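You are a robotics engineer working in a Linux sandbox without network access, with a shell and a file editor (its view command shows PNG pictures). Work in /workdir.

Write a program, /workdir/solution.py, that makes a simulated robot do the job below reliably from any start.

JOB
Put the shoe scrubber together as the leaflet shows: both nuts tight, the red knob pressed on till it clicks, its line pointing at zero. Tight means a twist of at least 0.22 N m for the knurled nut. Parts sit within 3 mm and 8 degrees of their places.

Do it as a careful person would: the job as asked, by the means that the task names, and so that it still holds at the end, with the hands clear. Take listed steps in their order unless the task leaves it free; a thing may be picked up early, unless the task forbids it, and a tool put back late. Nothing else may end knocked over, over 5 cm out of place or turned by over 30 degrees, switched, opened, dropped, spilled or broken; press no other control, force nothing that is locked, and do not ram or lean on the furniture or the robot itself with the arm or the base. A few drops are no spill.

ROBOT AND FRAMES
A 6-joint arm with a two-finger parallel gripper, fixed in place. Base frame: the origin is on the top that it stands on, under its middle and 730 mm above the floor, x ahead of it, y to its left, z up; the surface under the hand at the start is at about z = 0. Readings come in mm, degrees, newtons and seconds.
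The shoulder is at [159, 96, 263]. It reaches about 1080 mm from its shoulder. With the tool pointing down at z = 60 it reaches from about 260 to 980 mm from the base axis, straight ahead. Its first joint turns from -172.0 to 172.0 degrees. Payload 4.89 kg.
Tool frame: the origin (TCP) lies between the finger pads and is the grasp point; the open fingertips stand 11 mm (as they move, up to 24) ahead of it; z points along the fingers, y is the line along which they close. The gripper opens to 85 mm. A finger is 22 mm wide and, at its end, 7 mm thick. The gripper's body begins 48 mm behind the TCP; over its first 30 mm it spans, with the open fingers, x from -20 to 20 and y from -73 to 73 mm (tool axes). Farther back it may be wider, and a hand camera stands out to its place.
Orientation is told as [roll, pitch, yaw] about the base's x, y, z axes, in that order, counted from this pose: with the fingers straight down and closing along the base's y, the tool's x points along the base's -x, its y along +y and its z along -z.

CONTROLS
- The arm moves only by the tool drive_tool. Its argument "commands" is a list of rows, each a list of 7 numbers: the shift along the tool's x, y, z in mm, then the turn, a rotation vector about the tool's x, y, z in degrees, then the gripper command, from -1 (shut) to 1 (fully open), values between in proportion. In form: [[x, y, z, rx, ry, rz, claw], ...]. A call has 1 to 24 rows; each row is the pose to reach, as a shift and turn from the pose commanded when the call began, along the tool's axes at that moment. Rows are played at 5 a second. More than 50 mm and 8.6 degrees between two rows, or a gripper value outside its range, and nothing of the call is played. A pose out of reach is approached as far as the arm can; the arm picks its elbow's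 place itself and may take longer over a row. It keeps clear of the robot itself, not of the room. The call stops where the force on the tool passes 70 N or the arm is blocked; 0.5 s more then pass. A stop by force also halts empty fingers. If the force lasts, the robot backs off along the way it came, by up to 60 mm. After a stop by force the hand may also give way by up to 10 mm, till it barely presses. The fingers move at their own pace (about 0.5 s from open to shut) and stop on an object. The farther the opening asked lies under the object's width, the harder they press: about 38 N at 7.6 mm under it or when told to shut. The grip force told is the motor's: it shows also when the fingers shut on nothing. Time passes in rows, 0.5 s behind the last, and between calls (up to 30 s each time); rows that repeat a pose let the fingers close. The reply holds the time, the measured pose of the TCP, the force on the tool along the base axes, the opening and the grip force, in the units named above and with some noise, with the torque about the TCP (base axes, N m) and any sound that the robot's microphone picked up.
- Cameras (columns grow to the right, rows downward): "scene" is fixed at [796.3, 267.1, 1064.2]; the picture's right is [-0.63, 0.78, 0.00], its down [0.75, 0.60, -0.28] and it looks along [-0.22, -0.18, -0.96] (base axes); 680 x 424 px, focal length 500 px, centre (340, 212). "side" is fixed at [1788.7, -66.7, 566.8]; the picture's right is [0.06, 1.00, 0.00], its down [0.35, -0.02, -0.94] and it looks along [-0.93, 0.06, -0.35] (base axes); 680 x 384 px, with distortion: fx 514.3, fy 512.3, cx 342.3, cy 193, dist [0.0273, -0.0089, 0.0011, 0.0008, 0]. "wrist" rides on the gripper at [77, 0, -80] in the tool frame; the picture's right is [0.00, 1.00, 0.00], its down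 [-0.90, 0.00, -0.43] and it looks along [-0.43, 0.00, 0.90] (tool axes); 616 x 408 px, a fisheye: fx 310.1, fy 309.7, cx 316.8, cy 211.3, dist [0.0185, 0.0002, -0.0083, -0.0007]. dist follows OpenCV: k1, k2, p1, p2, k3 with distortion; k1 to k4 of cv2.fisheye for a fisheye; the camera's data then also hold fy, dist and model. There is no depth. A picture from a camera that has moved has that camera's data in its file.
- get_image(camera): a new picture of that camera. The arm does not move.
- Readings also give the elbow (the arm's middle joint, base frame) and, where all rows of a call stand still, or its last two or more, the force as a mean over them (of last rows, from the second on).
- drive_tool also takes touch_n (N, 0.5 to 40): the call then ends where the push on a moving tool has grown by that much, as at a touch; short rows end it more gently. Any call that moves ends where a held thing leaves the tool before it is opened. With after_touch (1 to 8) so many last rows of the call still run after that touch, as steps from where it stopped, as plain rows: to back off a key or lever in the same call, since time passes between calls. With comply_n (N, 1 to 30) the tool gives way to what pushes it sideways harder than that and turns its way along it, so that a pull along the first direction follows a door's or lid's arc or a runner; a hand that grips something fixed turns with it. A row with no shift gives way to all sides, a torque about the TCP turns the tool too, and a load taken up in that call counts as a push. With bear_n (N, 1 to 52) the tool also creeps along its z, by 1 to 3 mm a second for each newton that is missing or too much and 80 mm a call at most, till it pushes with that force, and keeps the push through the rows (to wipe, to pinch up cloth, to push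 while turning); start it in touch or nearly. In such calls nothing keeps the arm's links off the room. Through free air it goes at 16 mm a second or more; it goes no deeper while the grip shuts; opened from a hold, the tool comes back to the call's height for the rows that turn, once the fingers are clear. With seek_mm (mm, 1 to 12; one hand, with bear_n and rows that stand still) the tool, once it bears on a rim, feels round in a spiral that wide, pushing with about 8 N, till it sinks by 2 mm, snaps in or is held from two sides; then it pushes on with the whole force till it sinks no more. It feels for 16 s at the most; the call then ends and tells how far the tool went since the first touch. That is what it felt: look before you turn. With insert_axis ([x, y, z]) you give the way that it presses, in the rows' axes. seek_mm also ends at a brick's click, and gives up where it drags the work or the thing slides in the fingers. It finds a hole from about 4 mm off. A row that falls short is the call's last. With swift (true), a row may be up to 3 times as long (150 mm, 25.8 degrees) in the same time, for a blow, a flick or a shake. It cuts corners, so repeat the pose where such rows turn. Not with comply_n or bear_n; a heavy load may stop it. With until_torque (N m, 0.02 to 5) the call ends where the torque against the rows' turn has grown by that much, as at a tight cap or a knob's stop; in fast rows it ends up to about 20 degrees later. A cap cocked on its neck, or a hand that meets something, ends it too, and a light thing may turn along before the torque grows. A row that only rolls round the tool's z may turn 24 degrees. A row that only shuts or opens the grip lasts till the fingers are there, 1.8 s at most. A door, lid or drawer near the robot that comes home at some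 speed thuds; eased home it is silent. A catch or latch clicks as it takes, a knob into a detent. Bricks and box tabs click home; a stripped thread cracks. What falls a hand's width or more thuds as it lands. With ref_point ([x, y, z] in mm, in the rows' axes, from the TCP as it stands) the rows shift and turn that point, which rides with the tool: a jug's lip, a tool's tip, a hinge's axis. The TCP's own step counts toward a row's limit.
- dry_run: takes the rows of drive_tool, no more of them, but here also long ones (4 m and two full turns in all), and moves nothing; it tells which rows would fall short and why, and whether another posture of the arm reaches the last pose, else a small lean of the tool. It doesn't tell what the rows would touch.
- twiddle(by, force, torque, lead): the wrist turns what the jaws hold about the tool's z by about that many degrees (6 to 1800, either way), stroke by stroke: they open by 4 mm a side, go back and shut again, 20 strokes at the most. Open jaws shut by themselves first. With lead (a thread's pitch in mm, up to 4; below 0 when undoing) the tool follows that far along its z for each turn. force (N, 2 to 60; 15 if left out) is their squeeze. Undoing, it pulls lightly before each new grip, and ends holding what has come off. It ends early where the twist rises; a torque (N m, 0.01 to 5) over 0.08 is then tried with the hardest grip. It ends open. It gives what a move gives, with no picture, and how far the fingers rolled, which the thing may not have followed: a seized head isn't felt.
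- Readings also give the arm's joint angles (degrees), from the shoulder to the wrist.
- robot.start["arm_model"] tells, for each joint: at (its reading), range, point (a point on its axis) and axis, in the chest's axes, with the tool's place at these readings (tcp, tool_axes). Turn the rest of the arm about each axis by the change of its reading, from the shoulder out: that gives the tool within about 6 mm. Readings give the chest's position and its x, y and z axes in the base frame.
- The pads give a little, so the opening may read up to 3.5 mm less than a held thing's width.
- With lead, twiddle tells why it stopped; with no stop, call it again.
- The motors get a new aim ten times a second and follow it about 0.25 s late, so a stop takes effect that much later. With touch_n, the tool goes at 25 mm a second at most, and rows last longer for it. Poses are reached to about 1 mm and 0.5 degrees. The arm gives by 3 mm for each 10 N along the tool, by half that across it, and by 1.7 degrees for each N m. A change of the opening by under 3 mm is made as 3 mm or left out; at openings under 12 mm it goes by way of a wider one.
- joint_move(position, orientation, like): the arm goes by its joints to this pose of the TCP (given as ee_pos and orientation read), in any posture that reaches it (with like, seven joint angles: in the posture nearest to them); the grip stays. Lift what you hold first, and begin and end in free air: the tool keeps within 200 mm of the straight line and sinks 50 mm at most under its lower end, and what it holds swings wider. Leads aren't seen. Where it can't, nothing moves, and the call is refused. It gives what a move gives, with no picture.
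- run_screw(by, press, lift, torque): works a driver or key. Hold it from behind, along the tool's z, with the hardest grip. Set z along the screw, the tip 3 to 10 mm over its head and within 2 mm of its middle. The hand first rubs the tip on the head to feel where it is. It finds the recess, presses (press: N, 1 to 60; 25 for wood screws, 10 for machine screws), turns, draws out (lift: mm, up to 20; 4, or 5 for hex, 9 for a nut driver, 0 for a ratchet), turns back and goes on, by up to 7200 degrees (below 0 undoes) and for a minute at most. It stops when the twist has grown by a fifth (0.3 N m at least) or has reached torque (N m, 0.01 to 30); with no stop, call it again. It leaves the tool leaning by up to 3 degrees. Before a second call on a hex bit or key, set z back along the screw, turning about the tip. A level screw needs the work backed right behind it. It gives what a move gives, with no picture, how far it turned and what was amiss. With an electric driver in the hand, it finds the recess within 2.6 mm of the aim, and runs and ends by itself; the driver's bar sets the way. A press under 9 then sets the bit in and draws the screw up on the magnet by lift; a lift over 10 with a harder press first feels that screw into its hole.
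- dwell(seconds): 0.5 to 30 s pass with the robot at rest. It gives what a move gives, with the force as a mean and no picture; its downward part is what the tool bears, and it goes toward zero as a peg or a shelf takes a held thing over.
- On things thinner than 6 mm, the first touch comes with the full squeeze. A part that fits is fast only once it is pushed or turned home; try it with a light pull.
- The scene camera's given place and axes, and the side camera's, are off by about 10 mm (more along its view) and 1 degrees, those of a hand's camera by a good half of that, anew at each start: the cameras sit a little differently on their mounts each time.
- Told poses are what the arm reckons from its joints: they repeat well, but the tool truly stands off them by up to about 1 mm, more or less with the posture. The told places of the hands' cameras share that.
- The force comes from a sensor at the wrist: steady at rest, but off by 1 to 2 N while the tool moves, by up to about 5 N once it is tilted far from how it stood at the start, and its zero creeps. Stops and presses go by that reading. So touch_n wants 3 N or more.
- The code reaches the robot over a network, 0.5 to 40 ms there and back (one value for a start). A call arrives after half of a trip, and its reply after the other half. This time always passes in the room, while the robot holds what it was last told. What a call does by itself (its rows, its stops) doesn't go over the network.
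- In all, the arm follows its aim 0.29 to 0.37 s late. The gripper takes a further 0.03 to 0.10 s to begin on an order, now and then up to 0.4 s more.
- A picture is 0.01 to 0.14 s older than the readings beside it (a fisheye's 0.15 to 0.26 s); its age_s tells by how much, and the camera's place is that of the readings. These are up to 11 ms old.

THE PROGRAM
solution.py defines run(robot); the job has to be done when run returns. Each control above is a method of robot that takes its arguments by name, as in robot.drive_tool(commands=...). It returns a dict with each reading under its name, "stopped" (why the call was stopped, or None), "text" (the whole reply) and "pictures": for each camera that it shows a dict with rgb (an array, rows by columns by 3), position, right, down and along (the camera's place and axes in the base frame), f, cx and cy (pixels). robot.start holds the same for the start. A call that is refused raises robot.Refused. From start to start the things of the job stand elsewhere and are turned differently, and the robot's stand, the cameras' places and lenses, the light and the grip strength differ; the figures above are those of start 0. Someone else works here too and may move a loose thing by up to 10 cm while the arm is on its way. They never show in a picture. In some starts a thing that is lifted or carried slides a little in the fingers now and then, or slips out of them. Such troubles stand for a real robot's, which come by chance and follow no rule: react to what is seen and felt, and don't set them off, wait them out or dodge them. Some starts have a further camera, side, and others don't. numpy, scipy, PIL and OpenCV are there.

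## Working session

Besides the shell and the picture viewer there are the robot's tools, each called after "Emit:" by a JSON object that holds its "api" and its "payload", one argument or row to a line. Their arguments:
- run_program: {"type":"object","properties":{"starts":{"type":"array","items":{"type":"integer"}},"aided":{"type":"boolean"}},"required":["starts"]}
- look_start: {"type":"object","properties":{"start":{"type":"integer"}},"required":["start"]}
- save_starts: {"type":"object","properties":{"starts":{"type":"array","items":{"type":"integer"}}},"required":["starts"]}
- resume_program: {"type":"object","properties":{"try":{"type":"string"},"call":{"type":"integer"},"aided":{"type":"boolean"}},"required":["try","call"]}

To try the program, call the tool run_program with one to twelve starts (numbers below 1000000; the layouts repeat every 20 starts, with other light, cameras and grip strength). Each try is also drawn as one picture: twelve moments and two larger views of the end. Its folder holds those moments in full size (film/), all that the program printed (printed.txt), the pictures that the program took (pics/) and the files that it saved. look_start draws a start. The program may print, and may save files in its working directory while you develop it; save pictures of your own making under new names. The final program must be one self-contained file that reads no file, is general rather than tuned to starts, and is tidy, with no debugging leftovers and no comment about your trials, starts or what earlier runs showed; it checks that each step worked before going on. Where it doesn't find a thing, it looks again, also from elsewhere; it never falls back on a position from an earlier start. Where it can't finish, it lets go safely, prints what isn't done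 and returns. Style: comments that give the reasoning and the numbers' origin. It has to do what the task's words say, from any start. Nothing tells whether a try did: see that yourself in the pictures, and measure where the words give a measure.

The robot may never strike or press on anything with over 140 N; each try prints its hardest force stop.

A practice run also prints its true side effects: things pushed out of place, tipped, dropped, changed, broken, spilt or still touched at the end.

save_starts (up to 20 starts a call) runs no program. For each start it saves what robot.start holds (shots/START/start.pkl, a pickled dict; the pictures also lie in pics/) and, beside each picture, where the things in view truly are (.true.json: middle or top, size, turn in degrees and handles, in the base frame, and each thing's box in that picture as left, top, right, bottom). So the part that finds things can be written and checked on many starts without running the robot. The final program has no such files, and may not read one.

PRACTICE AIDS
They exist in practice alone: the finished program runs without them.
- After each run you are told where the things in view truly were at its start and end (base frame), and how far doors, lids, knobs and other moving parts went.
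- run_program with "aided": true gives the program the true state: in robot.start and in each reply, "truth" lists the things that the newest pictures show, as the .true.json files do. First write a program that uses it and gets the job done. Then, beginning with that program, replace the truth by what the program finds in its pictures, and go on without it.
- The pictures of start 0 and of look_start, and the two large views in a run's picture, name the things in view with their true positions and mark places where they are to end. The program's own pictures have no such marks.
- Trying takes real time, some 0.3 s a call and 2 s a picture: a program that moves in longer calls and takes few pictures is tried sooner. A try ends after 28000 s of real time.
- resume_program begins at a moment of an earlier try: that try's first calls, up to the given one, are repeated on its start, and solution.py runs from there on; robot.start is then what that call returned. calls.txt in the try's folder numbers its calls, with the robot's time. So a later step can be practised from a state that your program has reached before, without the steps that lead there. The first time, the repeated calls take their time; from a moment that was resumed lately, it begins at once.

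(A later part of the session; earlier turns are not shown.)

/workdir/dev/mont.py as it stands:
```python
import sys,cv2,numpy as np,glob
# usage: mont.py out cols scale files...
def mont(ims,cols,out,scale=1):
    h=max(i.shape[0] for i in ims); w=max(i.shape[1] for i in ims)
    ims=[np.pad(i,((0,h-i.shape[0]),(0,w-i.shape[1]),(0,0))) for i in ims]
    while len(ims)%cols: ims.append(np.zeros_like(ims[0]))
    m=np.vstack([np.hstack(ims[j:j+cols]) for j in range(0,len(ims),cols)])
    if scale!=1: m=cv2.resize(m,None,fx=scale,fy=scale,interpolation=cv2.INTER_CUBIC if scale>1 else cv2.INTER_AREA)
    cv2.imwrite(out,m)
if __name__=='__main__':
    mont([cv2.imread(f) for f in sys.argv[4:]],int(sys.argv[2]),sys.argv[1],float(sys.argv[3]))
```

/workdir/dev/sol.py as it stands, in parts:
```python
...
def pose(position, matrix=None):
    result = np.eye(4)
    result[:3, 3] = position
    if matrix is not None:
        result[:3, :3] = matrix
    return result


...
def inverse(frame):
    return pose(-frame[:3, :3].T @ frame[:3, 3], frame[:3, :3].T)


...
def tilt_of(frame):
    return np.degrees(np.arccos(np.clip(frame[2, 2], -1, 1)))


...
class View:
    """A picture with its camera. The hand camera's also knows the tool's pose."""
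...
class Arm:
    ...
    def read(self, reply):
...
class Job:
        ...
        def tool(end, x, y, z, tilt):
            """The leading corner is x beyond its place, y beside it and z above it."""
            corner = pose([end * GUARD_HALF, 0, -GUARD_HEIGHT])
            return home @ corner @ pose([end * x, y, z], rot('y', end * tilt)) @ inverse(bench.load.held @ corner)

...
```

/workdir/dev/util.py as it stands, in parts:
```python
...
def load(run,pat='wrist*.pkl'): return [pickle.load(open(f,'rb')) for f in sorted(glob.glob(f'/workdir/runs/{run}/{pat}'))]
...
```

Emit:
{"api": "run_program", "payload": {
  "starts": [1000,1002,1004,1006,1008,1011,1013,1015,1017,1019]
}}

```text
start 1000: the program ran to its end; ended at 1087 s after 506 calls; force stops 0; side effects: none; picture: runs/045_start1000/film.png
truly, at the start (base frame, mm): scrubber base middle [563.0, 67.0, 82.0], turned 59.0 degrees; seal collar middle [401.0, 193.0, 11.0], turned 135.0 degrees; blue brush disc middle [817.0, -221.0, 17.0], turned 150.0 degrees; yellow brush disc middle [807.0, -75.0, 17.0], turned 130.0 degrees; white brush disc middle [312.0, 152.0, 17.0], turned 145.0 degrees; seal collar middle [474.0, 235.0, 11.0], turned -11.0 degrees; blue brush disc middle [252.0, 239.0, 17.0], turned 110.0 degrees; yellow brush disc middle [739.0, -150.0, 17.0], turned 143.0 degrees; white brush disc middle [886.0, -146.0, 17.0], turned 116.0 degrees; splash guard middle [716.0, -254.0, 59.0], turned 138.0 degrees; soap cup middle [319.0, 311.0, 27.0], turned 125.0 degrees; knurled nut middle [360.0, 252.0, 15.0], turned 125.0 degrees; knurled nut middle [414.0, 340.0, 15.0], turned 62.0 degrees; speed knob middle [374.0, 422.0, 10.0], turned 152.0 degrees; dark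 parts tray middle [346.0, 240.0, 6.0], turned 125.0 degrees; shoe scrubber leaflet middle [335.0, -169.0, 133.0], turned 141.0 degrees
truly, at the end (base frame, mm): scrubber base middle [562.0, 67.0, 82.0], turned 59.0 degrees; blue brush disc middle [590.0, 86.0, 85.0], turned 149.0 degrees; yellow brush disc middle [590.0, 85.0, 111.0], turned 149.0 degrees; white brush disc middle [523.0, -26.0, 137.0], turned 148.0 degrees; blue brush disc middle [523.0, -26.0, 85.0], turned 58.0 degrees; yellow brush disc middle [523.0, -26.0, 111.0], turned 149.0 degrees; white brush disc middle [590.0, 86.0, 137.0], turned 149.0 degrees; splash guard middle [491.0, 69.0, 113.0], turned -121.0 degrees; soap cup middle [591.0, 195.0, 81.0], turned -26.0 degrees; knurled nut middle [523.0, -26.0, 161.0], turned 124.0 degrees; knurled nut middle [590.0, 86.0, 161.0], turned 8.0 degrees; speed knob middle [661.0, 153.0, 70.0], turned 62.0 degrees; shoe scrubber leaflet middle [335.0, -169.0, 133.0], turned 141.0 degrees; dark parts tray middle [346.0, 240.0, 6.0], turned 125.0 degrees
Attempt 1: the white brush disc is not where it was.
The shoe scrubber is put together.

start 1002: the program ran to its end; ended at 1083 s after 506 calls; force stops 0; side effects: none; picture: runs/045_start1002/film.png
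truly, at the start (base frame, mm): scrubber base middle [312.0, -489.0, 82.0], turned -11.0 degrees; seal collar middle [314.0, -693.0, 11.0], turned -78.0 degrees; blue brush disc middle [341.0, -102.0, 17.0], turned -71.0 degrees; yellow brush disc middle [253.0, -220.0, 17.0], turned -91.0 degrees; white brush disc middle [410.0, -707.0, 17.0], turned -68.0 degrees; seal collar middle [239.0, -695.0, 11.0], turned -103.0 degrees; blue brush disc middle [413.0, -813.0, 17.0], turned -103.0 degrees; yellow brush disc middle [354.0, -207.0, 17.0], turned -78.0 degrees; white brush disc middle [239.0, -115.0, 17.0], turned -105.0 degrees; splash guard middle [439.0, -143.0, 59.0], turned -83.0 degrees; soap cup middle [318.0, -836.0, 27.0], turned -88.0 degrees; knurled nut middle [316.0, -765.0, 15.0], turned -88.0 degrees; knurled nut middle [241.0, -767.0, 15.0], turned -88.0 degrees; speed knob middle [224.0, -862.0, 14.0], turned 76.0 degrees; pink t-shirt middle [648.0, -87.0, 46.0], its own corners (two of the hem, then the upper outer ends) [[747.0, -129.0, 2.0], [715.0, -110.0, 2.0], [745.0, -47.0, 31.0], [744.0, -61.0, 4.0]], the middle of its top edge [590.0, -65.0, 79.0], 12% lying open; shoe scrubber leaflet middle [640.0, -524.0, 133.0], turned -89.0 degrees
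truly, at the end (base frame, mm): scrubber base middle [312.0, -488.0, 82.0], turned -11.0 degrees; seal collar middle [211.0, -482.0, 65.0], turned -102.0 degrees; blue brush disc middle [339.0, -507.0, 85.0], turned -101.0 degrees; yellow brush disc middle [211.0, -482.0, 111.0], turned -101.0 degrees; white brush disc middle [211.0, -483.0, 137.0], turned -101.0 degrees; seal collar middle [339.0, -508.0, 65.0], turned -103.0 degrees; blue brush disc middle [211.0, -482.0, 85.0], turned -103.0 degrees; yellow brush disc middle [339.0, -508.0, 111.0], turned -101.0 degrees; white brush disc middle [339.0, -508.0, 137.0], turned -104.0 degrees; splash guard middle [290.0, -420.0, 113.0], turned -11.0 degrees; soap cup middle [442.0, -471.0, 81.0], turned 171.0 degrees; knurled nut middle [339.0, -508.0, 161.0], turned -91.0 degrees; knurled nut middle [211.0, -482.0, 161.0], turned -146.0 degrees; speed knob middle [426.0, -551.0, 70.0], turned -11.0 degrees; shoe scrubber leaflet middle [640.0, -524.0, 133.0], turned -89.0 degrees; dark parts tray middle [332.0, -762.0, 6.0], turned -89.0 degrees
Attempt 1: the blue brush disc is not where it was.
The shoe scrubber is put together.

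start 1004: the program ran to its end; ended at 1086 s after 508 calls; force stops 0; side effects: none; picture: runs/045_start1004/film.png
truly, at the start (base frame, mm): scrubber base middle [621.0, 55.0, 82.0], turned 42.0 degrees; seal collar middle [383.0, 226.0, 11.0], turned 148.0 degrees; blue brush disc middle [820.0, -243.0, 17.0], turned 140.0 degrees; yellow brush disc middle [835.0, -97.0, 17.0], turned 120.0 degrees; white brush disc middle [307.0, 165.0, 17.0], turned 158.0 degrees; seal collar middle [433.0, 282.0, 11.0], turned 123.0 degrees; blue brush disc middle [228.0, 236.0, 17.0], turned 123.0 degrees; yellow brush disc middle [755.0, -159.0, 17.0], turned 133.0 degrees; white brush disc middle [900.0, -180.0, 17.0], turned 106.0 degrees; splash guard middle [715.0, -258.0, 59.0], turned 128.0 degrees; soap cup middle [276.0, 321.0, 27.0], turned 138.0 degrees; knurled nut middle [330.0, 273.0, 15.0], turned 138.0 degrees; knurled nut middle [379.0, 329.0, 15.0], turned 138.0 degrees; speed knob middle [457.0, 433.0, 10.0], turned -171.0 degrees; shoe scrubber leaflet middle [345.0, -193.0, 133.0], turned 125.0 degrees
truly, at the end (base frame, mm): scrubber base middle [620.0, 55.0, 82.0], turned 42.0 degrees; seal collar middle [651.0, 64.0, 65.0], turned 131.0 degrees; blue brush disc middle [651.0, 65.0, 85.0], turned -137.0 degrees; yellow brush disc middle [651.0, 64.0, 111.0], turned 131.0 degrees; white brush disc middle [554.0, -22.0, 137.0], turned 131.0 degrees; seal collar middle [554.0, -22.0, 65.0], turned 41.0 degrees; blue brush disc middle [554.0, -22.0, 85.0], turned 40.0 degrees; yellow brush disc middle [554.0, -22.0, 111.0], turned 132.0 degrees; white brush disc middle [651.0, 64.0, 137.0], turned 131.0 degrees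; splash guard middle [553.0, 78.0, 113.0], turned -138.0 degrees; soap cup middle [684.0, 169.0, 81.0], turned -37.0 degrees; knurled nut middle [554.0, -22.0, 161.0], turned 126.0 degrees; knurled nut middle [651.0, 64.0, 161.0], turned 94.0 degrees; speed knob middle [739.0, 107.0, 70.0], turned 42.0 degrees; shoe scrubber leaflet middle [345.0, -193.0, 133.0], turned 125.0 degrees; dark brush tray middle [804.0, -188.0, 9.0], turned 128.0 degrees
The shoe scrubber is put together.

start 1006: the program ran to its end; ended at 1101 s after 534 calls; force stops 0; side effects: none; picture: runs/045_start1006/film.png
truly, at the start (base frame, mm): scrubber base middle [470.0, 470.0, 82.0], turned 102.0 degrees; seal collar middle [260.0, 426.0, 11.0], turned -171.0 degrees; blue brush disc middle [868.0, 408.0, 17.0], turned -169.0 degrees; yellow brush disc middle [764.0, 512.0, 17.0], turned 171.0 degrees; white brush disc middle [241.0, 330.0, 17.0], turned -161.0 degrees; seal collar middle [262.0, 501.0, 11.0], turned 164.0 degrees; blue brush disc middle [135.0, 333.0, 17.0], turned 164.0 degrees; yellow brush disc middle [762.0, 410.0, 17.0], turned -176.0 degrees; white brush disc middle [870.0, 510.0, 17.0], turned 157.0 degrees; splash guard middle [813.0, 317.0, 59.0], turned 179.0 degrees; soap cup middle [117.0, 429.0, 27.0], turned 179.0 degrees; knurled nut middle [188.0, 428.0, 15.0], turned 179.0 degrees; knurled nut middle [178.0, 687.0, 11.0], turned -22.0 degrees; speed knob middle [119.0, 504.0, 14.0], turned -146.0 degrees; dark parts tray middle [190.0, 410.0, 6.0], turned 179.0 degrees
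truly, at the end (base frame, mm): scrubber base middle [470.0, 470.0, 82.0], turned 102.0 degrees; seal collar middle [504.0, 375.0, 65.0], turned -168.0 degrees; blue brush disc middle [478.0, 502.0, 85.0], turned -168.0 degrees; yellow brush disc middle [478.0, 503.0, 111.0], turned -168.0 degrees; white brush disc middle [505.0, 375.0, 137.0], turned -168.0 degrees; seal collar middle [477.0, 502.0, 65.0], turned -168.0 degrees; blue brush disc middle [505.0, 375.0, 85.0], turned 102.0 degrees; yellow brush disc middle [505.0, 375.0, 111.0], turned -167.0 degrees; white brush disc middle [478.0, 502.0, 137.0], turned -168.0 degrees; splash guard middle [417.0, 423.0, 113.0], turned -78.0 degrees; soap cup middle [403.0, 582.0, 81.0], turned 56.0 degrees; knurled nut middle [478.0, 502.0, 161.0], turned -179.0 degrees; knurled nut middle [505.0, 375.0, 161.0], turned -94.0 degrees; speed knob middle [483.0, 600.0, 70.0], turned 102.0 degrees; dark parts tray middle [190.0, 410.0, 6.0], turned 179.0 degrees; shoe scrubber leaflet middle [386.0, 114.0, 133.0], turned -171.0 degrees
Attempt 1: the yellow brush disc is not where it was.
The shoe scrubber is put together.

start 1008: the program ran to its end; ended at 1095 s after 499 calls; force stops 0; side effects: none; picture: runs/045_start1008/film.png
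truly, at the start (base frame, mm): scrubber base middle [610.0, 18.0, 82.0], turned 62.0 degrees; seal collar middle [403.0, 196.0, 11.0], turned 148.0 degrees; blue brush disc middle [849.0, -275.0, 17.0], turned 139.0 degrees; yellow brush disc middle [867.0, -129.0, 17.0], turned 119.0 degrees; white brush disc middle [326.0, 136.0, 17.0], turned 158.0 degrees; seal collar middle [453.0, 251.0, 11.0], turned 123.0 degrees; blue brush disc middle [247.0, 207.0, 17.0], turned 123.0 degrees; yellow brush disc middle [786.0, -190.0, 17.0], turned 132.0 degrees; white brush disc middle [931.0, -214.0, 17.0], turned 105.0 degrees; splash guard middle [743.0, -287.0, 59.0], turned 127.0 degrees; soap cup middle [297.0, 292.0, 27.0], turned 138.0 degrees; knurled nut middle [350.0, 244.0, 15.0], turned 138.0 degrees; knurled nut middle [537.0, 425.0, 11.0], turned 81.0 degrees; speed knob middle [456.0, 404.0, 10.0], turned 57.0 degrees; dark parts tray middle [339.0, 229.0, 6.0], turned 138.0 degrees
truly, at the end (base frame, mm): scrubber base middle [609.0, 18.0, 82.0], turned 62.0 degrees; seal collar middle [575.0, -77.0, 65.0], turned 151.0 degrees; blue brush disc middle [635.0, 38.0, 85.0], turned 154.0 degrees; yellow brush disc middle [636.0, 38.0, 111.0], turned 152.0 degrees; white brush disc middle [636.0, 38.0, 137.0], turned 150.0 degrees; seal collar middle [636.0, 38.0, 65.0], turned 63.0 degrees; blue brush disc middle [575.0, -77.0, 85.0], turned 61.0 degrees; yellow brush disc middle [575.0, -77.0, 111.0], turned 152.0 degrees; white brush disc middle [575.0, -77.0, 137.0], turned 61.0 degrees; splash guard middle [538.0, 17.0, 113.0], turned -118.0 degrees; soap cup middle [630.0, 148.0, 81.0], turned -11.0 degrees; knurled nut middle [636.0, 38.0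, 161.0], turned 132.0 degrees; knurled nut middle [575.0, -77.0, 161.0], turned -12.0 degrees; speed knob middle [702.0, 109.0, 70.0], turned 61.0 degrees; shoe scrubber leaflet middle [332.0, -190.0, 133.0], turned 123.0 degrees
The shoe scrubber is put together.

start 1011: the program ran to its end; ended at 1101 s after 542 calls; force stops 0; side effects: none; picture: runs/045_start1011/film.png
truly, at the start (base frame, mm): scrubber base middle [475.0, 455.0, 82.0], turned -86.0 degrees; seal collar middle [258.0, 432.0, 11.0], turned -170.0 degrees; blue brush disc middle [858.0, 413.0, 17.0], turned -175.0 degrees; yellow brush disc middle [765.0, 526.0, 17.0], turned 165.0 degrees; white brush disc middle [242.0, 336.0, 17.0], turned -160.0 degrees; seal collar middle [258.0, 507.0, 11.0], turned 165.0 degrees; blue brush disc middle [136.0, 336.0, 17.0], turned 165.0 degrees; yellow brush disc middle [753.0, 425.0, 17.0], turned 178.0 degrees; white brush disc middle [870.0, 514.0, 17.0], turned 151.0 degrees; splash guard middle [795.0, 327.0, 59.0], turned 173.0 degrees; soap cup middle [115.0, 432.0, 27.0], turned -180.0 degrees; knurled nut middle [186.0, 432.0, 15.0], turned -180.0 degrees; knurled nut middle [187.0, 527.0, 15.0], turned 144.0 degrees; speed knob middle [51.0, 606.0, 10.0], turned -67.0 degrees; shoe scrubber leaflet middle [421.0, 138.0, 133.0], turned 179.0 degrees
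truly, at the end (base frame, mm): scrubber base middle [474.0, 455.0, 82.0], turned -86.0 degrees; seal collar middle [453.0, 554.0, 65.0], turned -174.0 degrees; blue brush disc middle [462.0, 424.0, 85.0], turned -177.0 degrees; yellow brush disc middle [453.0, 554.0, 111.0], turned -177.0 degrees; white brush disc middle [463.0, 425.0, 137.0], turned -176.0 degrees; seal collar middle [463.0, 425.0, 65.0], turned -174.0 degrees; blue brush disc middle [453.0, 554.0, 85.0], turned -177.0 degrees; yellow brush disc middle [463.0, 424.0, 111.0], turned -176.0 degrees; white brush disc middle [453.0, 554.0, 137.0], turned -174.0 degrees; splash guard middle [534.0, 494.0, 113.0], turned -86.0 degrees; soap cup middle [525.0, 335.0, 81.0], turned -145.0 degrees; knurled nut middle [453.0, 554.0, 161.0], turned -167.0 degrees; knurled nut middle [463.0, 424.0, 161.0], turned 94.0 degrees; speed knob middle [443.0, 329.0, 70.0], turned -85.0 degrees; shoe scrubber leaflet middle [421.0, 138.0, 133.0], turned 179.0 degrees; dark parts tray middle [188.0, 414.0, 6.0], turned -180.0 degrees
Attempt 1: the knurled nut is not where it was.
Attempt 1: the part slipped out of the fingers.
The shoe scrubber is put together.

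start 1013: the program ran to its end; ended at 1132 s after 504 calls; force stops 0; side effects: none; picture: runs/045_start1013/film.png
truly, at the start (base frame, mm): scrubber base middle [309.0, -438.0, 82.0], turned -162.0 degrees; seal collar middle [318.0, -730.0, 11.0], turned -90.0 degrees; blue brush disc middle [321.0, -107.0, 17.0], turned -72.0 degrees; yellow brush disc middle [231.0, -223.0, 17.0], turned -92.0 degrees; white brush disc middle [410.0, -763.0, 17.0], turned -80.0 degrees; seal collar middle [244.0, -717.0, 11.0], turned -115.0 degrees; blue brush disc middle [392.0, -867.0, 17.0], turned -115.0 degrees; yellow brush disc middle [332.0, -213.0, 17.0], turned -79.0 degrees; white brush disc middle [220.0, -118.0, 17.0], turned -106.0 degrees; splash guard middle [418.0, -150.0, 59.0], turned -84.0 degrees; soap cup middle [294.0, -871.0, 27.0], turned -100.0 degrees; knurled nut middle [306.0, -801.0, 15.0], turned -100.0 degrees; knurled nut middle [232.0, -788.0, 15.0], turned -100.0 degrees; speed knob middle [204.0, -870.0, 14.0], turned 59.0 degrees
truly, at the end (base frame, mm): scrubber base middle [309.0, -437.0, 82.0], turned -162.0 degrees; seal collar middle [400.0, -394.0, 65.0], turned -71.0 degrees; blue brush disc middle [276.0, -433.0, 85.0], turned -72.0 degrees; yellow brush disc middle [400.0, -394.0, 111.0], turned -71.0 degrees; white brush disc middle [400.0, -394.0, 137.0], turned -73.0 degrees; seal collar middle [276.0, -433.0, 65.0], turned -73.0 degrees; blue brush disc middle [400.0, -394.0, 85.0], turned -70.0 degrees; yellow brush disc middle [276.0, -433.0, 111.0], turned -73.0 degrees; white brush disc middle [276.0, -433.0, 137.0], turned -163.0 degrees; splash guard middle [418.0, -147.0, 66.0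], turned -84.0 degrees; soap cup middle [294.0, -871.0, 27.0], turned -100.0 degrees; knurled nut middle [400.0, -394.0, 161.0], turned -88.0 degrees; knurled nut middle [276.0, -433.0, 161.0], turned -106.0 degrees; speed knob middle [204.0, -870.0, 14.0], turned 59.0 degrees; shoe scrubber leaflet middle [645.0, -500.0, 133.0], turned -96.0 degrees; dark brush tray middle [307.0, -162.0, 9.0], turned -84.0 degrees
Attempt 1: the part slipped out of the fingers.
Stopped, as no splash guard was found. Not done: splash guard, speed knob, soap cup.

start 1015: the program ran to its end; ended at 1129 s after 525 calls; force stops 0; side effects: none; picture: runs/045_start1015/film.png
truly, at the start (base frame, mm): scrubber base middle [167.0, -517.0, 82.0], turned -25.0 degrees; seal collar middle [267.0, -740.0, 11.0], turned -80.0 degrees; blue brush disc middle [295.0, -148.0, 17.0], turned -76.0 degrees; yellow brush disc middle [197.0, -258.0, 17.0], turned -96.0 degrees; white brush disc middle [363.0, -757.0, 17.0], turned -70.0 degrees; seal collar middle [192.0, -740.0, 11.0], turned -105.0 degrees; blue brush disc middle [363.0, -863.0, 17.0], turned -105.0 degrees; yellow brush disc middle [299.0, -254.0, 17.0], turned -83.0 degrees; white brush disc middle [193.0, -152.0, 17.0], turned -110.0 degrees; splash guard middle [389.0, -198.0, 59.0], turned -88.0 degrees; soap cup middle [267.0, -883.0, 27.0], turned -90.0 degrees; knurled nut middle [267.0, -812.0, 15.0], turned -90.0 degrees; knurled nut middle [167.0, -853.0, 15.0], turned 45.0 degrees; speed knob middle [35.0, -888.0, 10.0], turned 16.0 degrees; dark parts tray middle [285.0, -810.0, 6.0], turned -90.0 degrees
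truly, at the end (base frame, mm): scrubber base middle [167.0, -516.0, 82.0], turned -26.0 degrees; seal collar middle [71.0, -485.0, 65.0], turned -25.0 degrees; blue brush disc middle [188.0, -542.0, 85.0], turned -118.0 degrees; yellow brush disc middle [188.0, -542.0, 111.0], turned -116.0 degrees; white brush disc middle [71.0, -486.0, 137.0], turned -115.0 degrees; seal collar middle [188.0, -542.0, 65.0], turned -116.0 degrees; blue brush disc middle [70.0, -485.0, 85.0], turned -117.0 degrees; yellow brush disc middle [70.0, -486.0, 111.0], turned -115.0 degrees; white brush disc middle [188.0, -542.0, 137.0], turned 155.0 degrees; splash guard middle [162.0, -445.0, 113.0], turned -26.0 degrees; soap cup middle [297.0, -532.0, 81.0], turned 154.0 degrees; knurled nut middle [71.0, -485.0, 161.0], turned -109.0 degrees; knurled nut middle [188.0, -542.0, 161.0], turned 37.0 degrees; speed knob middle [261.0, -606.0, 70.0], turned -26.0 degrees
Attempt 1: the knurled nut is not where it was.
The shoe scrubber is put together.

start 1017: the program ran to its end; ended at 1126 s after 524 calls; force stops 0; side effects: none; picture: runs/045_start1017/film.png
truly, at the start (base frame, mm): scrubber base middle [232.0, -483.0, 82.0], turned -160.0 degrees; seal collar middle [275.0, -748.0, 11.0], turned -84.0 degrees; blue brush disc middle [306.0, -146.0, 17.0], turned -81.0 degrees; yellow brush disc middle [199.0, -247.0, 17.0], turned -101.0 degrees; white brush disc middle [370.0, -771.0, 17.0], turned -74.0 degrees; seal collar middle [202.0, -727.0, 11.0], turned -71.0 degrees; blue brush disc middle [363.0, -877.0, 17.0], turned -109.0 degrees; yellow brush disc middle [301.0, -252.0, 17.0], turned -88.0 degrees; white brush disc middle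 [205.0, -141.0, 17.0], turned -115.0 degrees; splash guard middle [395.0, -205.0, 59.0], turned -93.0 degrees; soap cup middle [266.0, -891.0, 27.0], turned -94.0 degrees; knurled nut middle [270.0, -820.0, 15.0], turned -94.0 degrees; knurled nut middle [4.0, -833.0, 11.0], turned -108.0 degrees; speed knob middle [200.0, -869.0, 14.0], turned -26.0 degrees; dark parts tray middle [288.0, -819.0, 6.0], turned -94.0 degrees
truly, at the end (base frame, mm): scrubber base middle [232.0, -482.0, 82.0], turned -160.0 degrees; seal collar middle [321.0, -435.0, 65.0], turned -71.0 degrees; blue brush disc middle [199.0, -479.0, 85.0], turned -69.0 degrees; yellow brush disc middle [321.0, -435.0, 111.0], turned -69.0 degrees; white brush disc middle [199.0, -480.0, 137.0], turned -70.0 degrees; seal collar middle [199.0, -479.0, 65.0], turned -68.0 degrees; blue brush disc middle [321.0, -435.0, 85.0], turned -68.0 degrees; yellow brush disc middle [199.0, -479.0, 111.0], turned -70.0 degrees; white brush disc middle [321.0, -435.0, 137.0], turned -160.0 degrees; splash guard middle [286.0, -528.0, 113.0], turned -160.0 degrees; soap cup middle [129.0, -564.0, 81.0], turned 1.0 degrees; knurled nut middle [199.0, -479.0, 161.0], turned -80.0 degrees; knurled nut middle [321.0, -434.0, 161.0], turned -37.0 degrees; speed knob middle [102.0, -487.0, 70.0], turned -163.0 degrees; shoe scrubber leaflet middle [586.0, -568.0, 133.0], turned -89.0 degrees; dark brush tray middle [283.0, -198.0, 9.0], turned -93.0 degrees
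The shoe scrubber is put together.

start 1019: the program ran to its end; ended at 1132 s after 528 calls; force stops 0; side effects: none; picture: runs/045_start1019/film.png
truly, at the start (base frame, mm): scrubber base middle [625.0, 72.0, 82.0], turned -58.0 degrees; seal collar middle [418.0, 195.0, 11.0], turned 145.0 degrees; blue brush disc middle [855.0, -270.0, 17.0], turned 146.0 degrees; yellow brush disc middle [854.0, -123.0, 17.0], turned 126.0 degrees; white brush disc middle [338.0, 139.0, 17.0], turned 155.0 degrees; seal collar middle [471.0, 248.0, 11.0], turned 120.0 degrees; blue brush disc middle [263.0, 214.0, 17.0], turned 120.0 degrees; yellow brush disc middle [781.0, -194.0, 17.0], turned 139.0 degrees; white brush disc middle [928.0, -199.0, 17.0], turned 112.0 degrees; splash guard middle [752.0, -296.0, 59.0], turned 134.0 degrees; soap cup middle [317.0, 296.0, 27.0], turned 135.0 degrees; knurled nut middle [367.0, 246.0, 15.0], turned 135.0 degrees; knurled nut middle [433.0, 317.0, 15.0], turned -52.0 degrees; speed knob middle [384.0, 468.0, 10.0], turned -72.0 degrees; shoe scrubber leaflet middle [374.0, -153.0, 133.0], turned 136.0 degrees
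truly, at the end (base frame, mm): scrubber base middle [624.0, 71.0, 82.0], turned -58.0 degrees; blue brush disc middle [628.0, 39.0, 85.0], turned 122.0 degrees; yellow brush disc middle [629.0, 38.0, 111.0], turned 122.0 degrees; white brush disc middle [559.0, 148.0, 137.0], turned 122.0 degrees; blue brush disc middle [559.0, 148.0, 85.0], turned 124.0 degrees; yellow brush disc middle [559.0, 148.0, 111.0], turned -148.0 degrees; white brush disc middle [628.0, 38.0, 137.0], turned 121.0 degrees; splash guard middle [657.0, 134.0, 113.0], turned 122.0 degrees; soap cup middle [726.0, -10.0, 81.0], turned -133.0 degrees; knurled nut middle [559.0, 148.0, 161.0], turned 156.0 degrees; knurled nut middle [628.0, 39.0, 161.0], turned -130.0 degrees; speed knob middle [657.0, -55.0, 70.0], turned -54.0 degrees; shoe scrubber leaflet middle [374.0, -153.0, 133.0], turned 136.0 degrees
The shoe scrubber is put together.
```

View /workdir/runs/045_start1013/film.png

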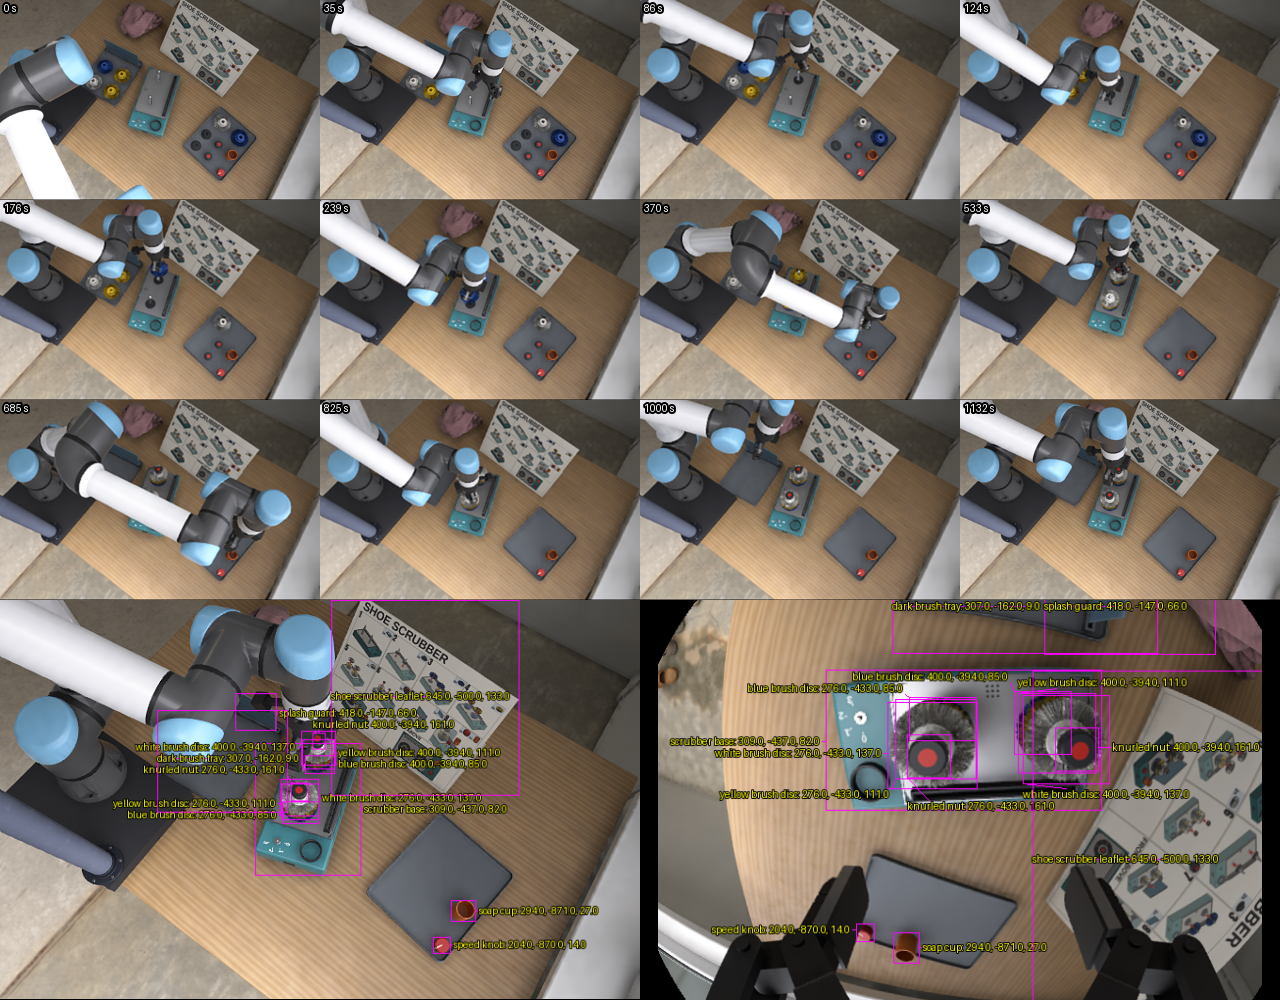

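```bash
cd /workdir; ls runs/045_start1013 runs/045_start1013/film; ls runs/045_start1013/pics | tail -90 | grep png | tr '\n' ' '; tail -130 runs/045_start1013/calls.txt | cut -c1-170
```

```text
runs/045_start1013:
calls.txt
film
film.png
pics
printed.txt
solution.py

runs/045_start1013/film:
00_0s.png
01_35s.png
02_86s.png
03_124s.png
04_176s.png
05_239s.png
06_370s.png
07_533s.png
08_685s.png
09_825s.png
10_1000s.png
11_1132s.png
465_wrist.png 466_scene.png 469_wrist.png 471_wrist.png 473_wrist.png 475_wrist.png 478_wrist.png 480_wrist.png 483_wrist.png 485_wrist.png 488_wrist.png 490_wrist.png 492_wrist.png 494_wrist.png 496_wrist.png 498_wrist.png 500_wrist.png 502_wrist.png 504_wrist.png 506_wrist.png 508_wrist.png 510_wrist.png 512_wrist.png 514_wrist.png 516_wrist.png 519_wrist.png 521_wrist.png 523_wrist.png 525_wrist.png 527_wrist.png 529_wrist.png 531_wrist.png 534_wrist.png 536_wrist.png 538_wrist.png 540_wrist.png 542_wrist.png 544_wrist.png 547_wrist.png 549_wrist.png 551_wrist.png 553_wrist.png 555_wrist.png 557_wrist.png 559_wrist.png 375 859.1 s drive_tool
376 879.8 s twiddle
377 884.5 s drive_tool
378 886.3 s drive_tool
379 887.6 s drive_tool
380 900.3 s twiddle
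381 901.8 s drive_tool
382 903.2 s drive_tool
383 904.5 s drive_tool
384 905.8 s drive_tool
385 907.5 s drive_tool
386 908.4 s drive_tool
387 910.1 s drive_tool
388 912.8 s drive_tool
389 914.2 s drive_tool
390 915.9 s drive_tool
391 915.9 s dry_run
392 918.0 s drive_tool
393 918.0 s get_image
394 922.4 s drive_tool
395 922.4 s get_image
396 925.1 s drive_tool
397 925.1 s get_image
398 926.6 s dry_run
399 926.6 s dry_run
400 929.9 s drive_tool
401 929.9 s get_image
402 930.0 s dry_run
403 932.9 s drive_tool
404 932.9 s get_image
405 935.6 s drive_tool
406 937.3 s drive_tool
407 937.3 s get_image
408 939.0 s drive_tool
409 940.7 s drive_tool
410 945.6 s drive_tool
411 945.6 s get_image
412 948.3 s drive_tool
413 948.3 s get_image
414 949.8 s get_image
415 955.1 s drive_tool
416 959.0 s drive_tool
417 959.0 s get_image
418 961.7 s drive_tool
419 961.7 s get_image
420 968.6 s drive_tool
421 968.6 s get_image
422 971.1 s drive_tool
423 971.1 s get_image
424 977.7 s drive_tool
425 980.8 s drive_tool
426 980.8 s get_image
427 983.5 s drive_tool
428 983.5 s get_image
429 989.9 s drive_tool
430 991.4 s drive_tool
431 991.4 s get_image
432 994.1 s drive_tool
433 994.1 s get_image
434 1000.1 s drive_tool
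435 1000.1 s get_image
436 1002.9 s drive_tool
437 1002.9 s get_image
438 1008.0 s drive_tool
439 1008.0 s get_image
440 1010.8 s drive_tool
441 1010.8 s get_image
442 1015.2 s drive_tool
443 1015.2 s get_image
444 1017.5 s drive_tool
445 1017.5 s get_image
446 1022.0 s drive_tool
447 1022.0 s get_image
448 1024.7 s drive_tool
449 1024.7 s get_image
450 1029.1 s drive_tool
451 1029.1 s get_image
452 1031.8 s drive_tool
453 1031.8 s get_image
454 1036.3 s drive_tool
455 1036.3 s get_image
456 1039.0 s drive_tool
457 1039.0 s get_image
458 1044.5 s drive_tool
459 1044.5 s get_image
460 1046.8 s drive_tool
461 1046.8 s get_image
462 1052.8 s drive_tool
463 1052.8 s get_image
464 1055.5 s drive_tool
465 1055.5 s get_image
466 1059.9 s drive_tool
467 1059.9 s get_image
468 1062.6 s drive_tool
469 1062.6 s get_image
470 1067.4 s drive_tool
471 1067.4 s get_image
472 1070.1 s drive_tool
473 1070.1 s get_image
474 1074.4 s drive_tool
475 1074.4 s get_image
476 1077.1 s drive_tool
477 1077.1 s get_image
478 1083.0 s drive_tool
479 1086.7 s drive_tool
480 1086.7 s get_image
481 1089.4 s drive_tool
482 1089.5 s get_image
483 1093.8 s drive_tool
484 1093.8 s get_image
485 1096.5 s drive_tool
486 1096.5 s get_image
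487 1102.0 s drive_tool
488 1102.0 s get_image
489 1104.7 s drive_tool
490 1104.7 s get_image
491 1109.7 s drive_tool
492 1109.7 s get_image
493 1112.4 s drive_tool
494 1112.4 s get_image
495 1117.4 s drive_tool
496 1117.4 s get_image
497 1119.9 s drive_tool
498 1119.9 s get_image
499 1124.4 s drive_tool
500 1124.4 s get_image
501 1126.9 s drive_tool
502 1126.9 s get_image
503 1132.4 s drive_tool
504 1132.4 s get_image
```

```bash
cd /workdir; ls runs/045_start1013/pics | grep png | tr '\n' ' ' | tail -c 1100; cat dev/util.py | head -60; cat dev/res.py; cat dev/hook.py
```

```text
ist.png 286_wrist.png 288_wrist.png 293_wrist.png 297_wrist.png 301_wrist.png 303_wrist.png 305_wrist.png 307_wrist.png 318_wrist.png 320_wrist.png 322_wrist.png 326_wrist.png 329_wrist.png 335_wrist.png 337_wrist.png 339_wrist.png 341_wrist.png 378_wrist.png 381_wrist.png 384_wrist.png 388_wrist.png 391_wrist.png 396_wrist.png 398_wrist.png 400_wrist.png 402_wrist.png 444_wrist.png 446_wrist.png 448_wrist.png 453_wrist.png 456_wrist.png 459_wrist.png 463_wrist.png 465_wrist.png 466_scene.png 469_wrist.png 471_wrist.png 473_wrist.png 475_wrist.png 478_wrist.png 480_wrist.png 483_wrist.png 485_wrist.png 488_wrist.png 490_wrist.png 492_wrist.png 494_wrist.png 496_wrist.png 498_wrist.png 500_wrist.png 502_wrist.png 504_wrist.png 506_wrist.png 508_wrist.png 510_wrist.png 512_wrist.png 514_wrist.png 516_wrist.png 519_wrist.png 521_wrist.png 523_wrist.png 525_wrist.png 527_wrist.png 529_wrist.png 531_wrist.png 534_wrist.png 536_wrist.png 538_wrist.png 540_wrist.png 542_wrist.png 544_wrist.png 547_wrist.png 549_wrist.png 551_wrist.png 553_wrist.png 555_wrist.png 557_wrist.png 559_wrist.png import sys; sys.path.insert(0,'/workdir/dev')
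from sol import *
import pickle,glob,json,time
from mont import mont
np.set_printoptions(suppress=True,linewidth=200,precision=2,legacy='1.25')
def load(run,pat='wrist*.pkl'): return [pickle.load(open(f,'rb')) for f in sorted(glob.glob(f'/workdir/runs/{run}/{pat}'))]
def mkview(d,he=np.zeros(6)): return View(d['pic'],pose(d['p'],d['R']) if d['pic'].get('model')=='fisheye' else None,d.get('w') or d.get('r',{}).get('width',85),he)
def draw(view,frame,model,s=2,crop=None,found=True,im=None):
    im=cv2.resize(view.rgb[...,::-1],None,fx=s,fy=s,interpolation=cv2.INTER_CUBIC) if im is None else im
    e=model(apply(inverse(frame),view.eye)); P=apply(frame,e[:,:3]); ok=view.sees(P); uv=view.project(P)
    for p,o in zip(uv,ok): cv2.circle(im,tuple(int(round(v*16)) for v in (p+.5)*s-.5),16,(0,255,0) if o else (0,0,255),-1,cv2.LINE_AA,4)
    if crop:
        c=((view.project(frame[:3,3])+.5)*s).astype(int); im=np.pad(im,((crop,crop),(crop,crop),(0,0))); c=np.clip(c,0,[im.shape[1]-2*crop,im.shape[0]-2*crop])
        im=im[c[1]:c[1]+2*crop,c[0]:c[0]+2*crop].copy()
    return im
def shot(s):
    st=pickle.load(open(f'/workdir/shots/{s}/start.pkl','rb')); out={}
    for cam,p in st['pictures'].items():
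        T=json.load(open(f'/workdir/shots/{s}/pics/000_{cam}.true.json')); T=T if isinstance(T,list) else T['things']
        tool=pose(st['ee_pos'],rot('xyz',st['orientation'])@FINGERS_DOWN) if cam=='wrist' else None
        out[cam]=(View(p,tool),T)
    return out
def true_frame(t): return upright(*t['centre'][:2],0 if t['name']=='scrubber base' else t['foot_top_z'][1],t['yaw'])
def mount_of(run):
    for l in open(f'/workdir/runs/{run}/log.txt'):
        if l.startswith('mount'): m=np.array(l[l.index('[')+1:l.index(']')].split(),float)
    return m
def pic(run,n):
    d=pickle.load(open(f'/workdir/runs/{run}/wrist{n:03d}.pkl','rb')); return mkview(d,mount_of(run)),d['truth']
KINDS=(COLLAR,BLUE,YELLOW,WHITE,NUT,KNOB,CUP,GUARD)
def events(run,tag):
    last=None;kind=None
    for l in open(f'/workdir/runs/{run}/log.txt'):
        if 'PIC wrist' in l: last=int(l.split('wrist')[1])
        if l.startswith('grip '): kind=[k for k in KINDS if k.name in l][0]
        if l.startswith(tag): yield kind,last,l
def truth_of(kind,v,T):
    t=min([t for t in T if t['name']==kind.name],key=lambda t:apart(t['centre'],v.tool[:3,3]))
    return upright(*t['centre'][:2],t['centre'][2]+kind.height/2,t['yaw']),t

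RUN='041_start280'; FROM=11
def run(robot):
    robot=Spy(robot); job=Job(robot); b=job.bench
    for l in open(f'/workdir/runs/{RUN}/log.txt'):
        if l.startswith('mount'):
            job.arm.mount=np.array(l[l.index('[')+1:l.index(']')].split(),float)
            r=l[l.index('base [')+6:]; b.base=upright(*map(float,r[:r.index(']')].split()),float(r[r.index(']')+1:].split()[0]))
    for seat in job.to_do[:FROM]:
        if seat.kind.square_hole: b.stacks[seat.spindle]=seat.home
        elif seat.spindle is None: b.seated[seat.kind]=upright(*seat.at,seat.home)
    job.to_do=job.to_do[FROM:]
    b.loose=[Part(KNOB,upright(376,420,20))] if '280' in RUN else [Part(KNOB,upright(349,430,20))]
    b.table=np.array([[0,-900],[1000,-900],[1000,900],[0,900]],np.float32)
    def nofind(kind): yield from [(p.at,0) for p in b.loose if p.kind is kind]
    b.spots_for=nofind
    job.choose_grip=lambda *a:(305,0)
    try: job.persist(job.attempt,job.to_do[0])
    except Unfinished as e: print(e)

# ---- development hooks
import pickle as _pk, time as _tm
_LOG=open('log.txt','w')
def log(*a):
    with np.printoptions(suppress=True,precision=2,linewidth=200,legacy='1.25'): print(*a,file=_LOG,flush=True)
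_STD=('stopped','text','time','ee_pos','orientation','force','mean force','wrist_torque','width','finger_force','joint angles','elbow',"joints allow a turn about the tool's z of",'chest position','chest axes','truth','pictures','arm_model')
class Spy:
    def __init__(s,robot): s.r=robot; s.start=robot.start; s.Refused=robot.Refused; s.n=0; s.k=0; s.last=robot.start; s.truth=robot.start.get('truth'); globals()['_SPY']=s
    def __getattr__(s,name):
        def call(**kw):
            r=getattr(s.r,name)(**kw); s.k+=1
            if r.get('truth') and r.get('pictures'): s.truth=r['truth']
            if name=='get_image':
                l=s.last; fn=f"{kw['camera']}{s.n:03d}"; s.n+=1; log(f'  #{s.k} PIC',fn)
                _pk.dump(dict(pic=r['pictures'][kw['camera']],p=np.array(l['ee_pos']),R=rot('xyz',l['orientation'])@FINGERS_DOWN,w=l['width'],truth=r.get('truth')),open(fn+'.pkl','wb'))
            elif name=='dry_run': log(f'  #{s.k} dry',r['text'][:150])
            else:
                s.last=r; o={k:v for k,v in kw.items() if k!='commands'}
                log(f'  #{s.k} {name[:5]}',len(kw.get('commands',[])),o or '','t',r['time'],r['ee_pos'],r['orientation'],'F',r.get('mean force',r['force']),'Tz',r['wrist_torque'][2],'w',r['width'],r['finger_force'],'j',r['joint angles'][0],r['joint angles'][1],r['joint angles'][6],('STOP '+r['stopped'][:90]) if r['stopped'] else '',{k:v for k,v in r.items() if k not in _STD and not k.startswith('stopped')} or '')
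            return r
        return call
    def true(s,name): return [t for t in s.truth if t['name']==name]
def true_frame(t): return upright(*t['centre'][:2],0 if t['name']=='scrubber base' else t['foot_top_z'][1],t['yaw'])
def TRUTH(kind,fit):
    T=[t for t in (_SPY.truth or []) if t['name']==kind.name]
    if not T: return ''
    t=min(T,key=lambda t:apart(t['centre'],fit.at)); top=np.array(t['centre'])+[0,0,kind.height/2]
    return 'ERR %s yaw %.0f tilt %s'%(np.round(fit.at-top,1),wrap(fit.yaw-t['yaw'],kind.period) if kind.period else 0,t['tilt'])
```

```bash
cd /workdir; cat dev/mont.py; python3 - <<'E'
import cv2,numpy as np,json
d='runs/045_start1013/pics/'
ns=['448','453','456','459','463','465']
ims=[cv2.imread(d+n+'_wrist.png') for n in ns]
for n,im in zip(ns,ims): cv2.putText(im,n,(10,25),0,0.8,(0,255,0),2)
cv2.imwrite('tmp/m.png',np.vstack([np.hstack(ims[:3]),np.hstack(ims[3:])]))
print(open(d+'459_wrist.json').read())
E
```

```text
import sys,cv2,numpy as np,glob
# usage: mont.py out cols scale files...
def mont(ims,cols,out,scale=1):
    h=max(i.shape[0] for i in ims); w=max(i.shape[1] for i in ims)
    ims=[np.pad(i,((0,h-i.shape[0]),(0,w-i.shape[1]),(0,0))) for i in ims]
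    while len(ims)%cols: ims.append(np.zeros_like(ims[0]))
    m=np.vstack([np.hstack(ims[j:j+cols]) for j in range(0,len(ims),cols)])
    if scale!=1: m=cv2.resize(m,None,fx=scale,fy=scale,interpolation=cv2.INTER_CUBIC if scale>1 else cv2.INTER_AREA)
    cv2.imwrite(out,m)
if __name__=='__main__':
    mont([cv2.imread(f) for f in sys.argv[4:]],int(sys.argv[2]),sys.argv[1],float(sys.argv[3]))
{"position": [409.2, -53.6, 190.6], "right": [0.9948, 0.1019, -0.0068], "down": [0.0948, -0.8966, 0.4326], "along": [0.038, -0.431, -0.9015], "f": 310.1, "cx": 316.8, "cy": 211.3, "fy": 309.7, "dist": [0.0185, 0.0002, -0.0083, -0.0007], "model": "fisheye", "age_s": 0.248}
```

View /workdir/tmp/m.png

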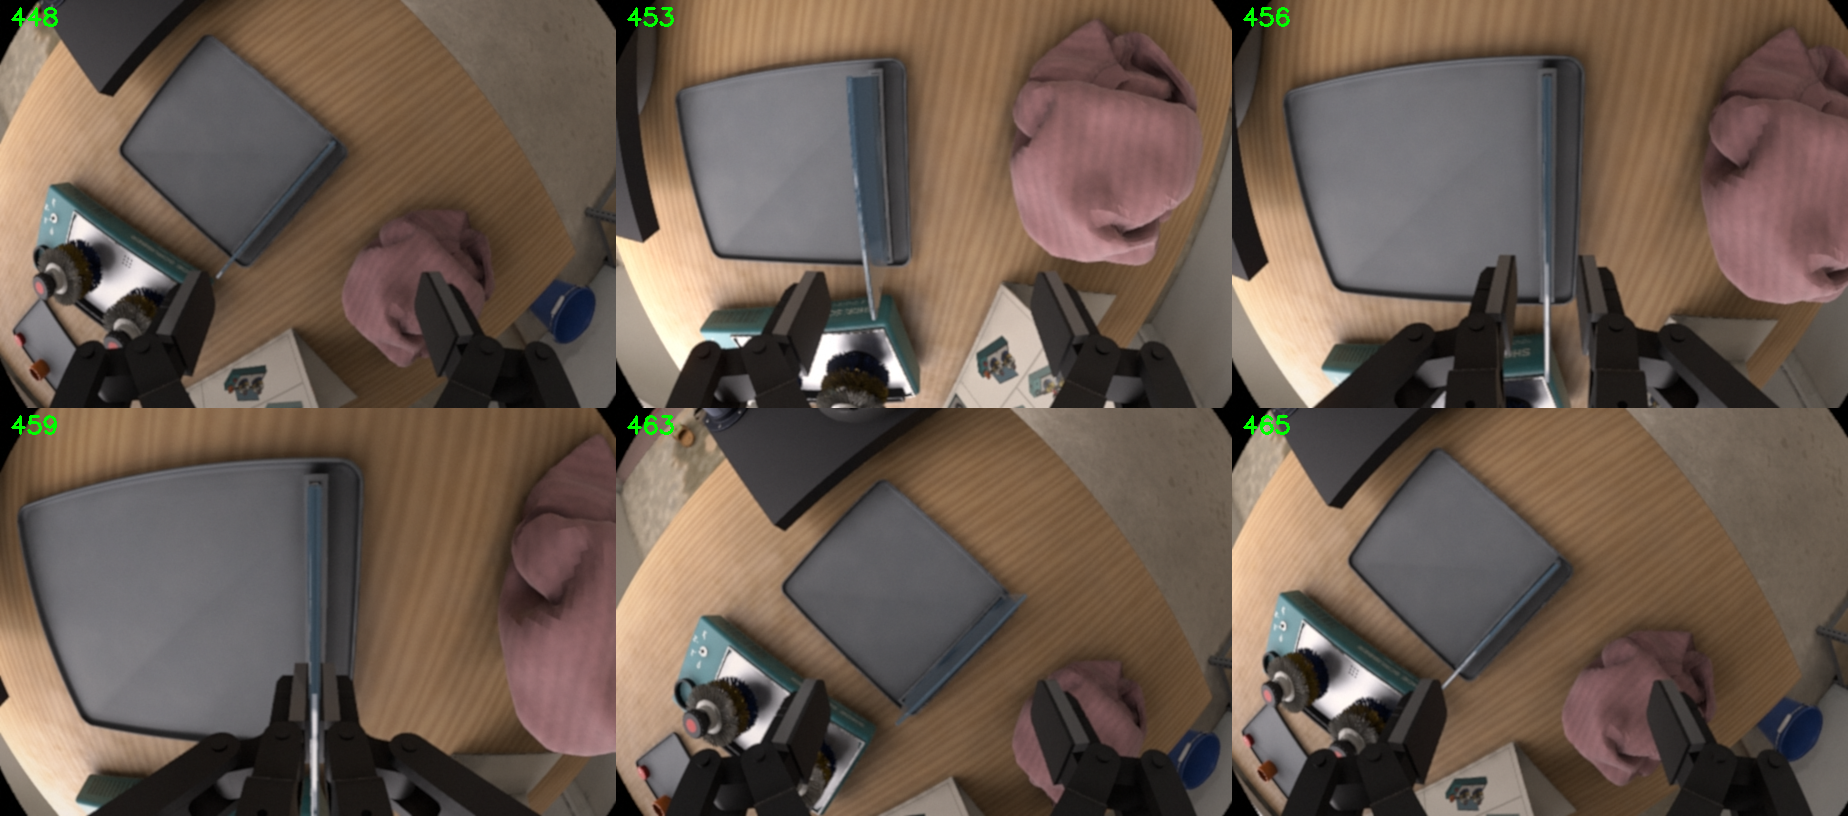

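```bash
cd /workdir; ls runs/045_start1013/pics | grep png | head -30 | tr '\n' ' '; cat > dev/off.py <<'E'
from util import *
import os
CAM=pose([77,0,-80],np.array([[0,1,0],[-0.9006,0,-0.4347],[-0.4347,0,0.9006]]).T)
def fpic(run,n,mount=np.zeros(6),w=85):
    f=f'/workdir/runs/{run}/pics/{n:03d}_wrist'
    p=json.load(open(f+'.json')); p['rgb']=cv2.imread(f+'.png')[...,::-1]
    v=View(p); return View(p,v.told@inverse(CAM),w,mount)
def nums(run): return sorted(int(os.path.basename(f)[:3]) for f in glob.glob(f'/workdir/runs/{run}/pics/*_wrist.png'))
E
cd dev; cat > t1.py <<'E'
from off import *
run='045_start1013'
N=nums(run); print(N[:14])
for n in N[:12]: v=fpic(run,n); print(n,v.tool[:3,3],tilt_of(v.tool))
E
python3 t1.py; grep -n "guard" ../src/g_bench.py | head -30
```

```text
000_scene.png 000_side.png 000_wrist.png 002_scene.png 003_wrist.png 005_wrist.png 008_wrist.png 010_wrist.png 013_wrist.png 015_wrist.png 018_wrist.png 020_wrist.png 023_wrist.png 024_scene.png 027_wrist.png 029_wrist.png 034_wrist.png 038_wrist.png 041_wrist.png 044_wrist.png 047_wrist.png 049_wrist.png 068_wrist.png 072_wrist.png 074_wrist.png 079_wrist.png 083_wrist.png 086_wrist.png 089_wrist.png 091_wrist.png [0, 3, 5, 8, 10, 13, 15, 18, 20, 23, 27, 29, 34, 38]
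0 [-111.49 -767.66  323.82] 180.0
3 [  84.71 -786.53  323.43] 180.0
5 [ 316.73 -426.67  328.87] 180.0
8 [ 307.8  -442.2   299.82] 180.0
10 [ 260.35 -454.3   258.41] 180.0
13 [ 308.13 -442.77  243.61] 165.39531900025227
15 [ 308.59 -442.3   244.4 ] 161.62629299311357
18 [ 356.1  -430.01  243.97] 162.54981899527039
20 [ 308.34 -442.28  258.52] 180.0
23 [ 316.66 -481.46  229.44] 169.54041552882185
27 [ 282.9  -728.13  328.05] 180.0
29 [ 370.92 -711.34  329.16] 180.0
8:GUARD_SAG = 40.0  # how much lower the guard hangs if it slides to the fingertips and swings by 8 degrees
32:GUARD = Kind('splash guard', guard_edges, None, 2, GUARD_HEIGHT, 4, 25, 180)
161:        self.seated = {}  # the guard, knob and cup by their kinds, with frames on the base
257:        # Over its channel the guard hides most of them, so the nuts' red caps stand in.
360:        guards = []
361:        for score, frame in [] if GUARD in self.seated else search_guard(charts, GUARD_HEIGHT + 4):
362:            fit = fit_edges(views, guard_edges, frame, [5, 5, 3, 0.01, 0.01, 3], (5, 4, 3, 2))
363:            log('  seen guard', round(score, 2), 'fit', fit.at, round(fit.share, 2), TRUTH(GUARD, fit))  # DEV
364:            # Any straight edge gives half of the guard's; only the guard gives both sides and its ends.
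366:                guards.append(Part(GUARD, fit.frame, score * fit.share, views))
367:        seen += sorted(guards, key=lambda part: part.score)[-1:]
```

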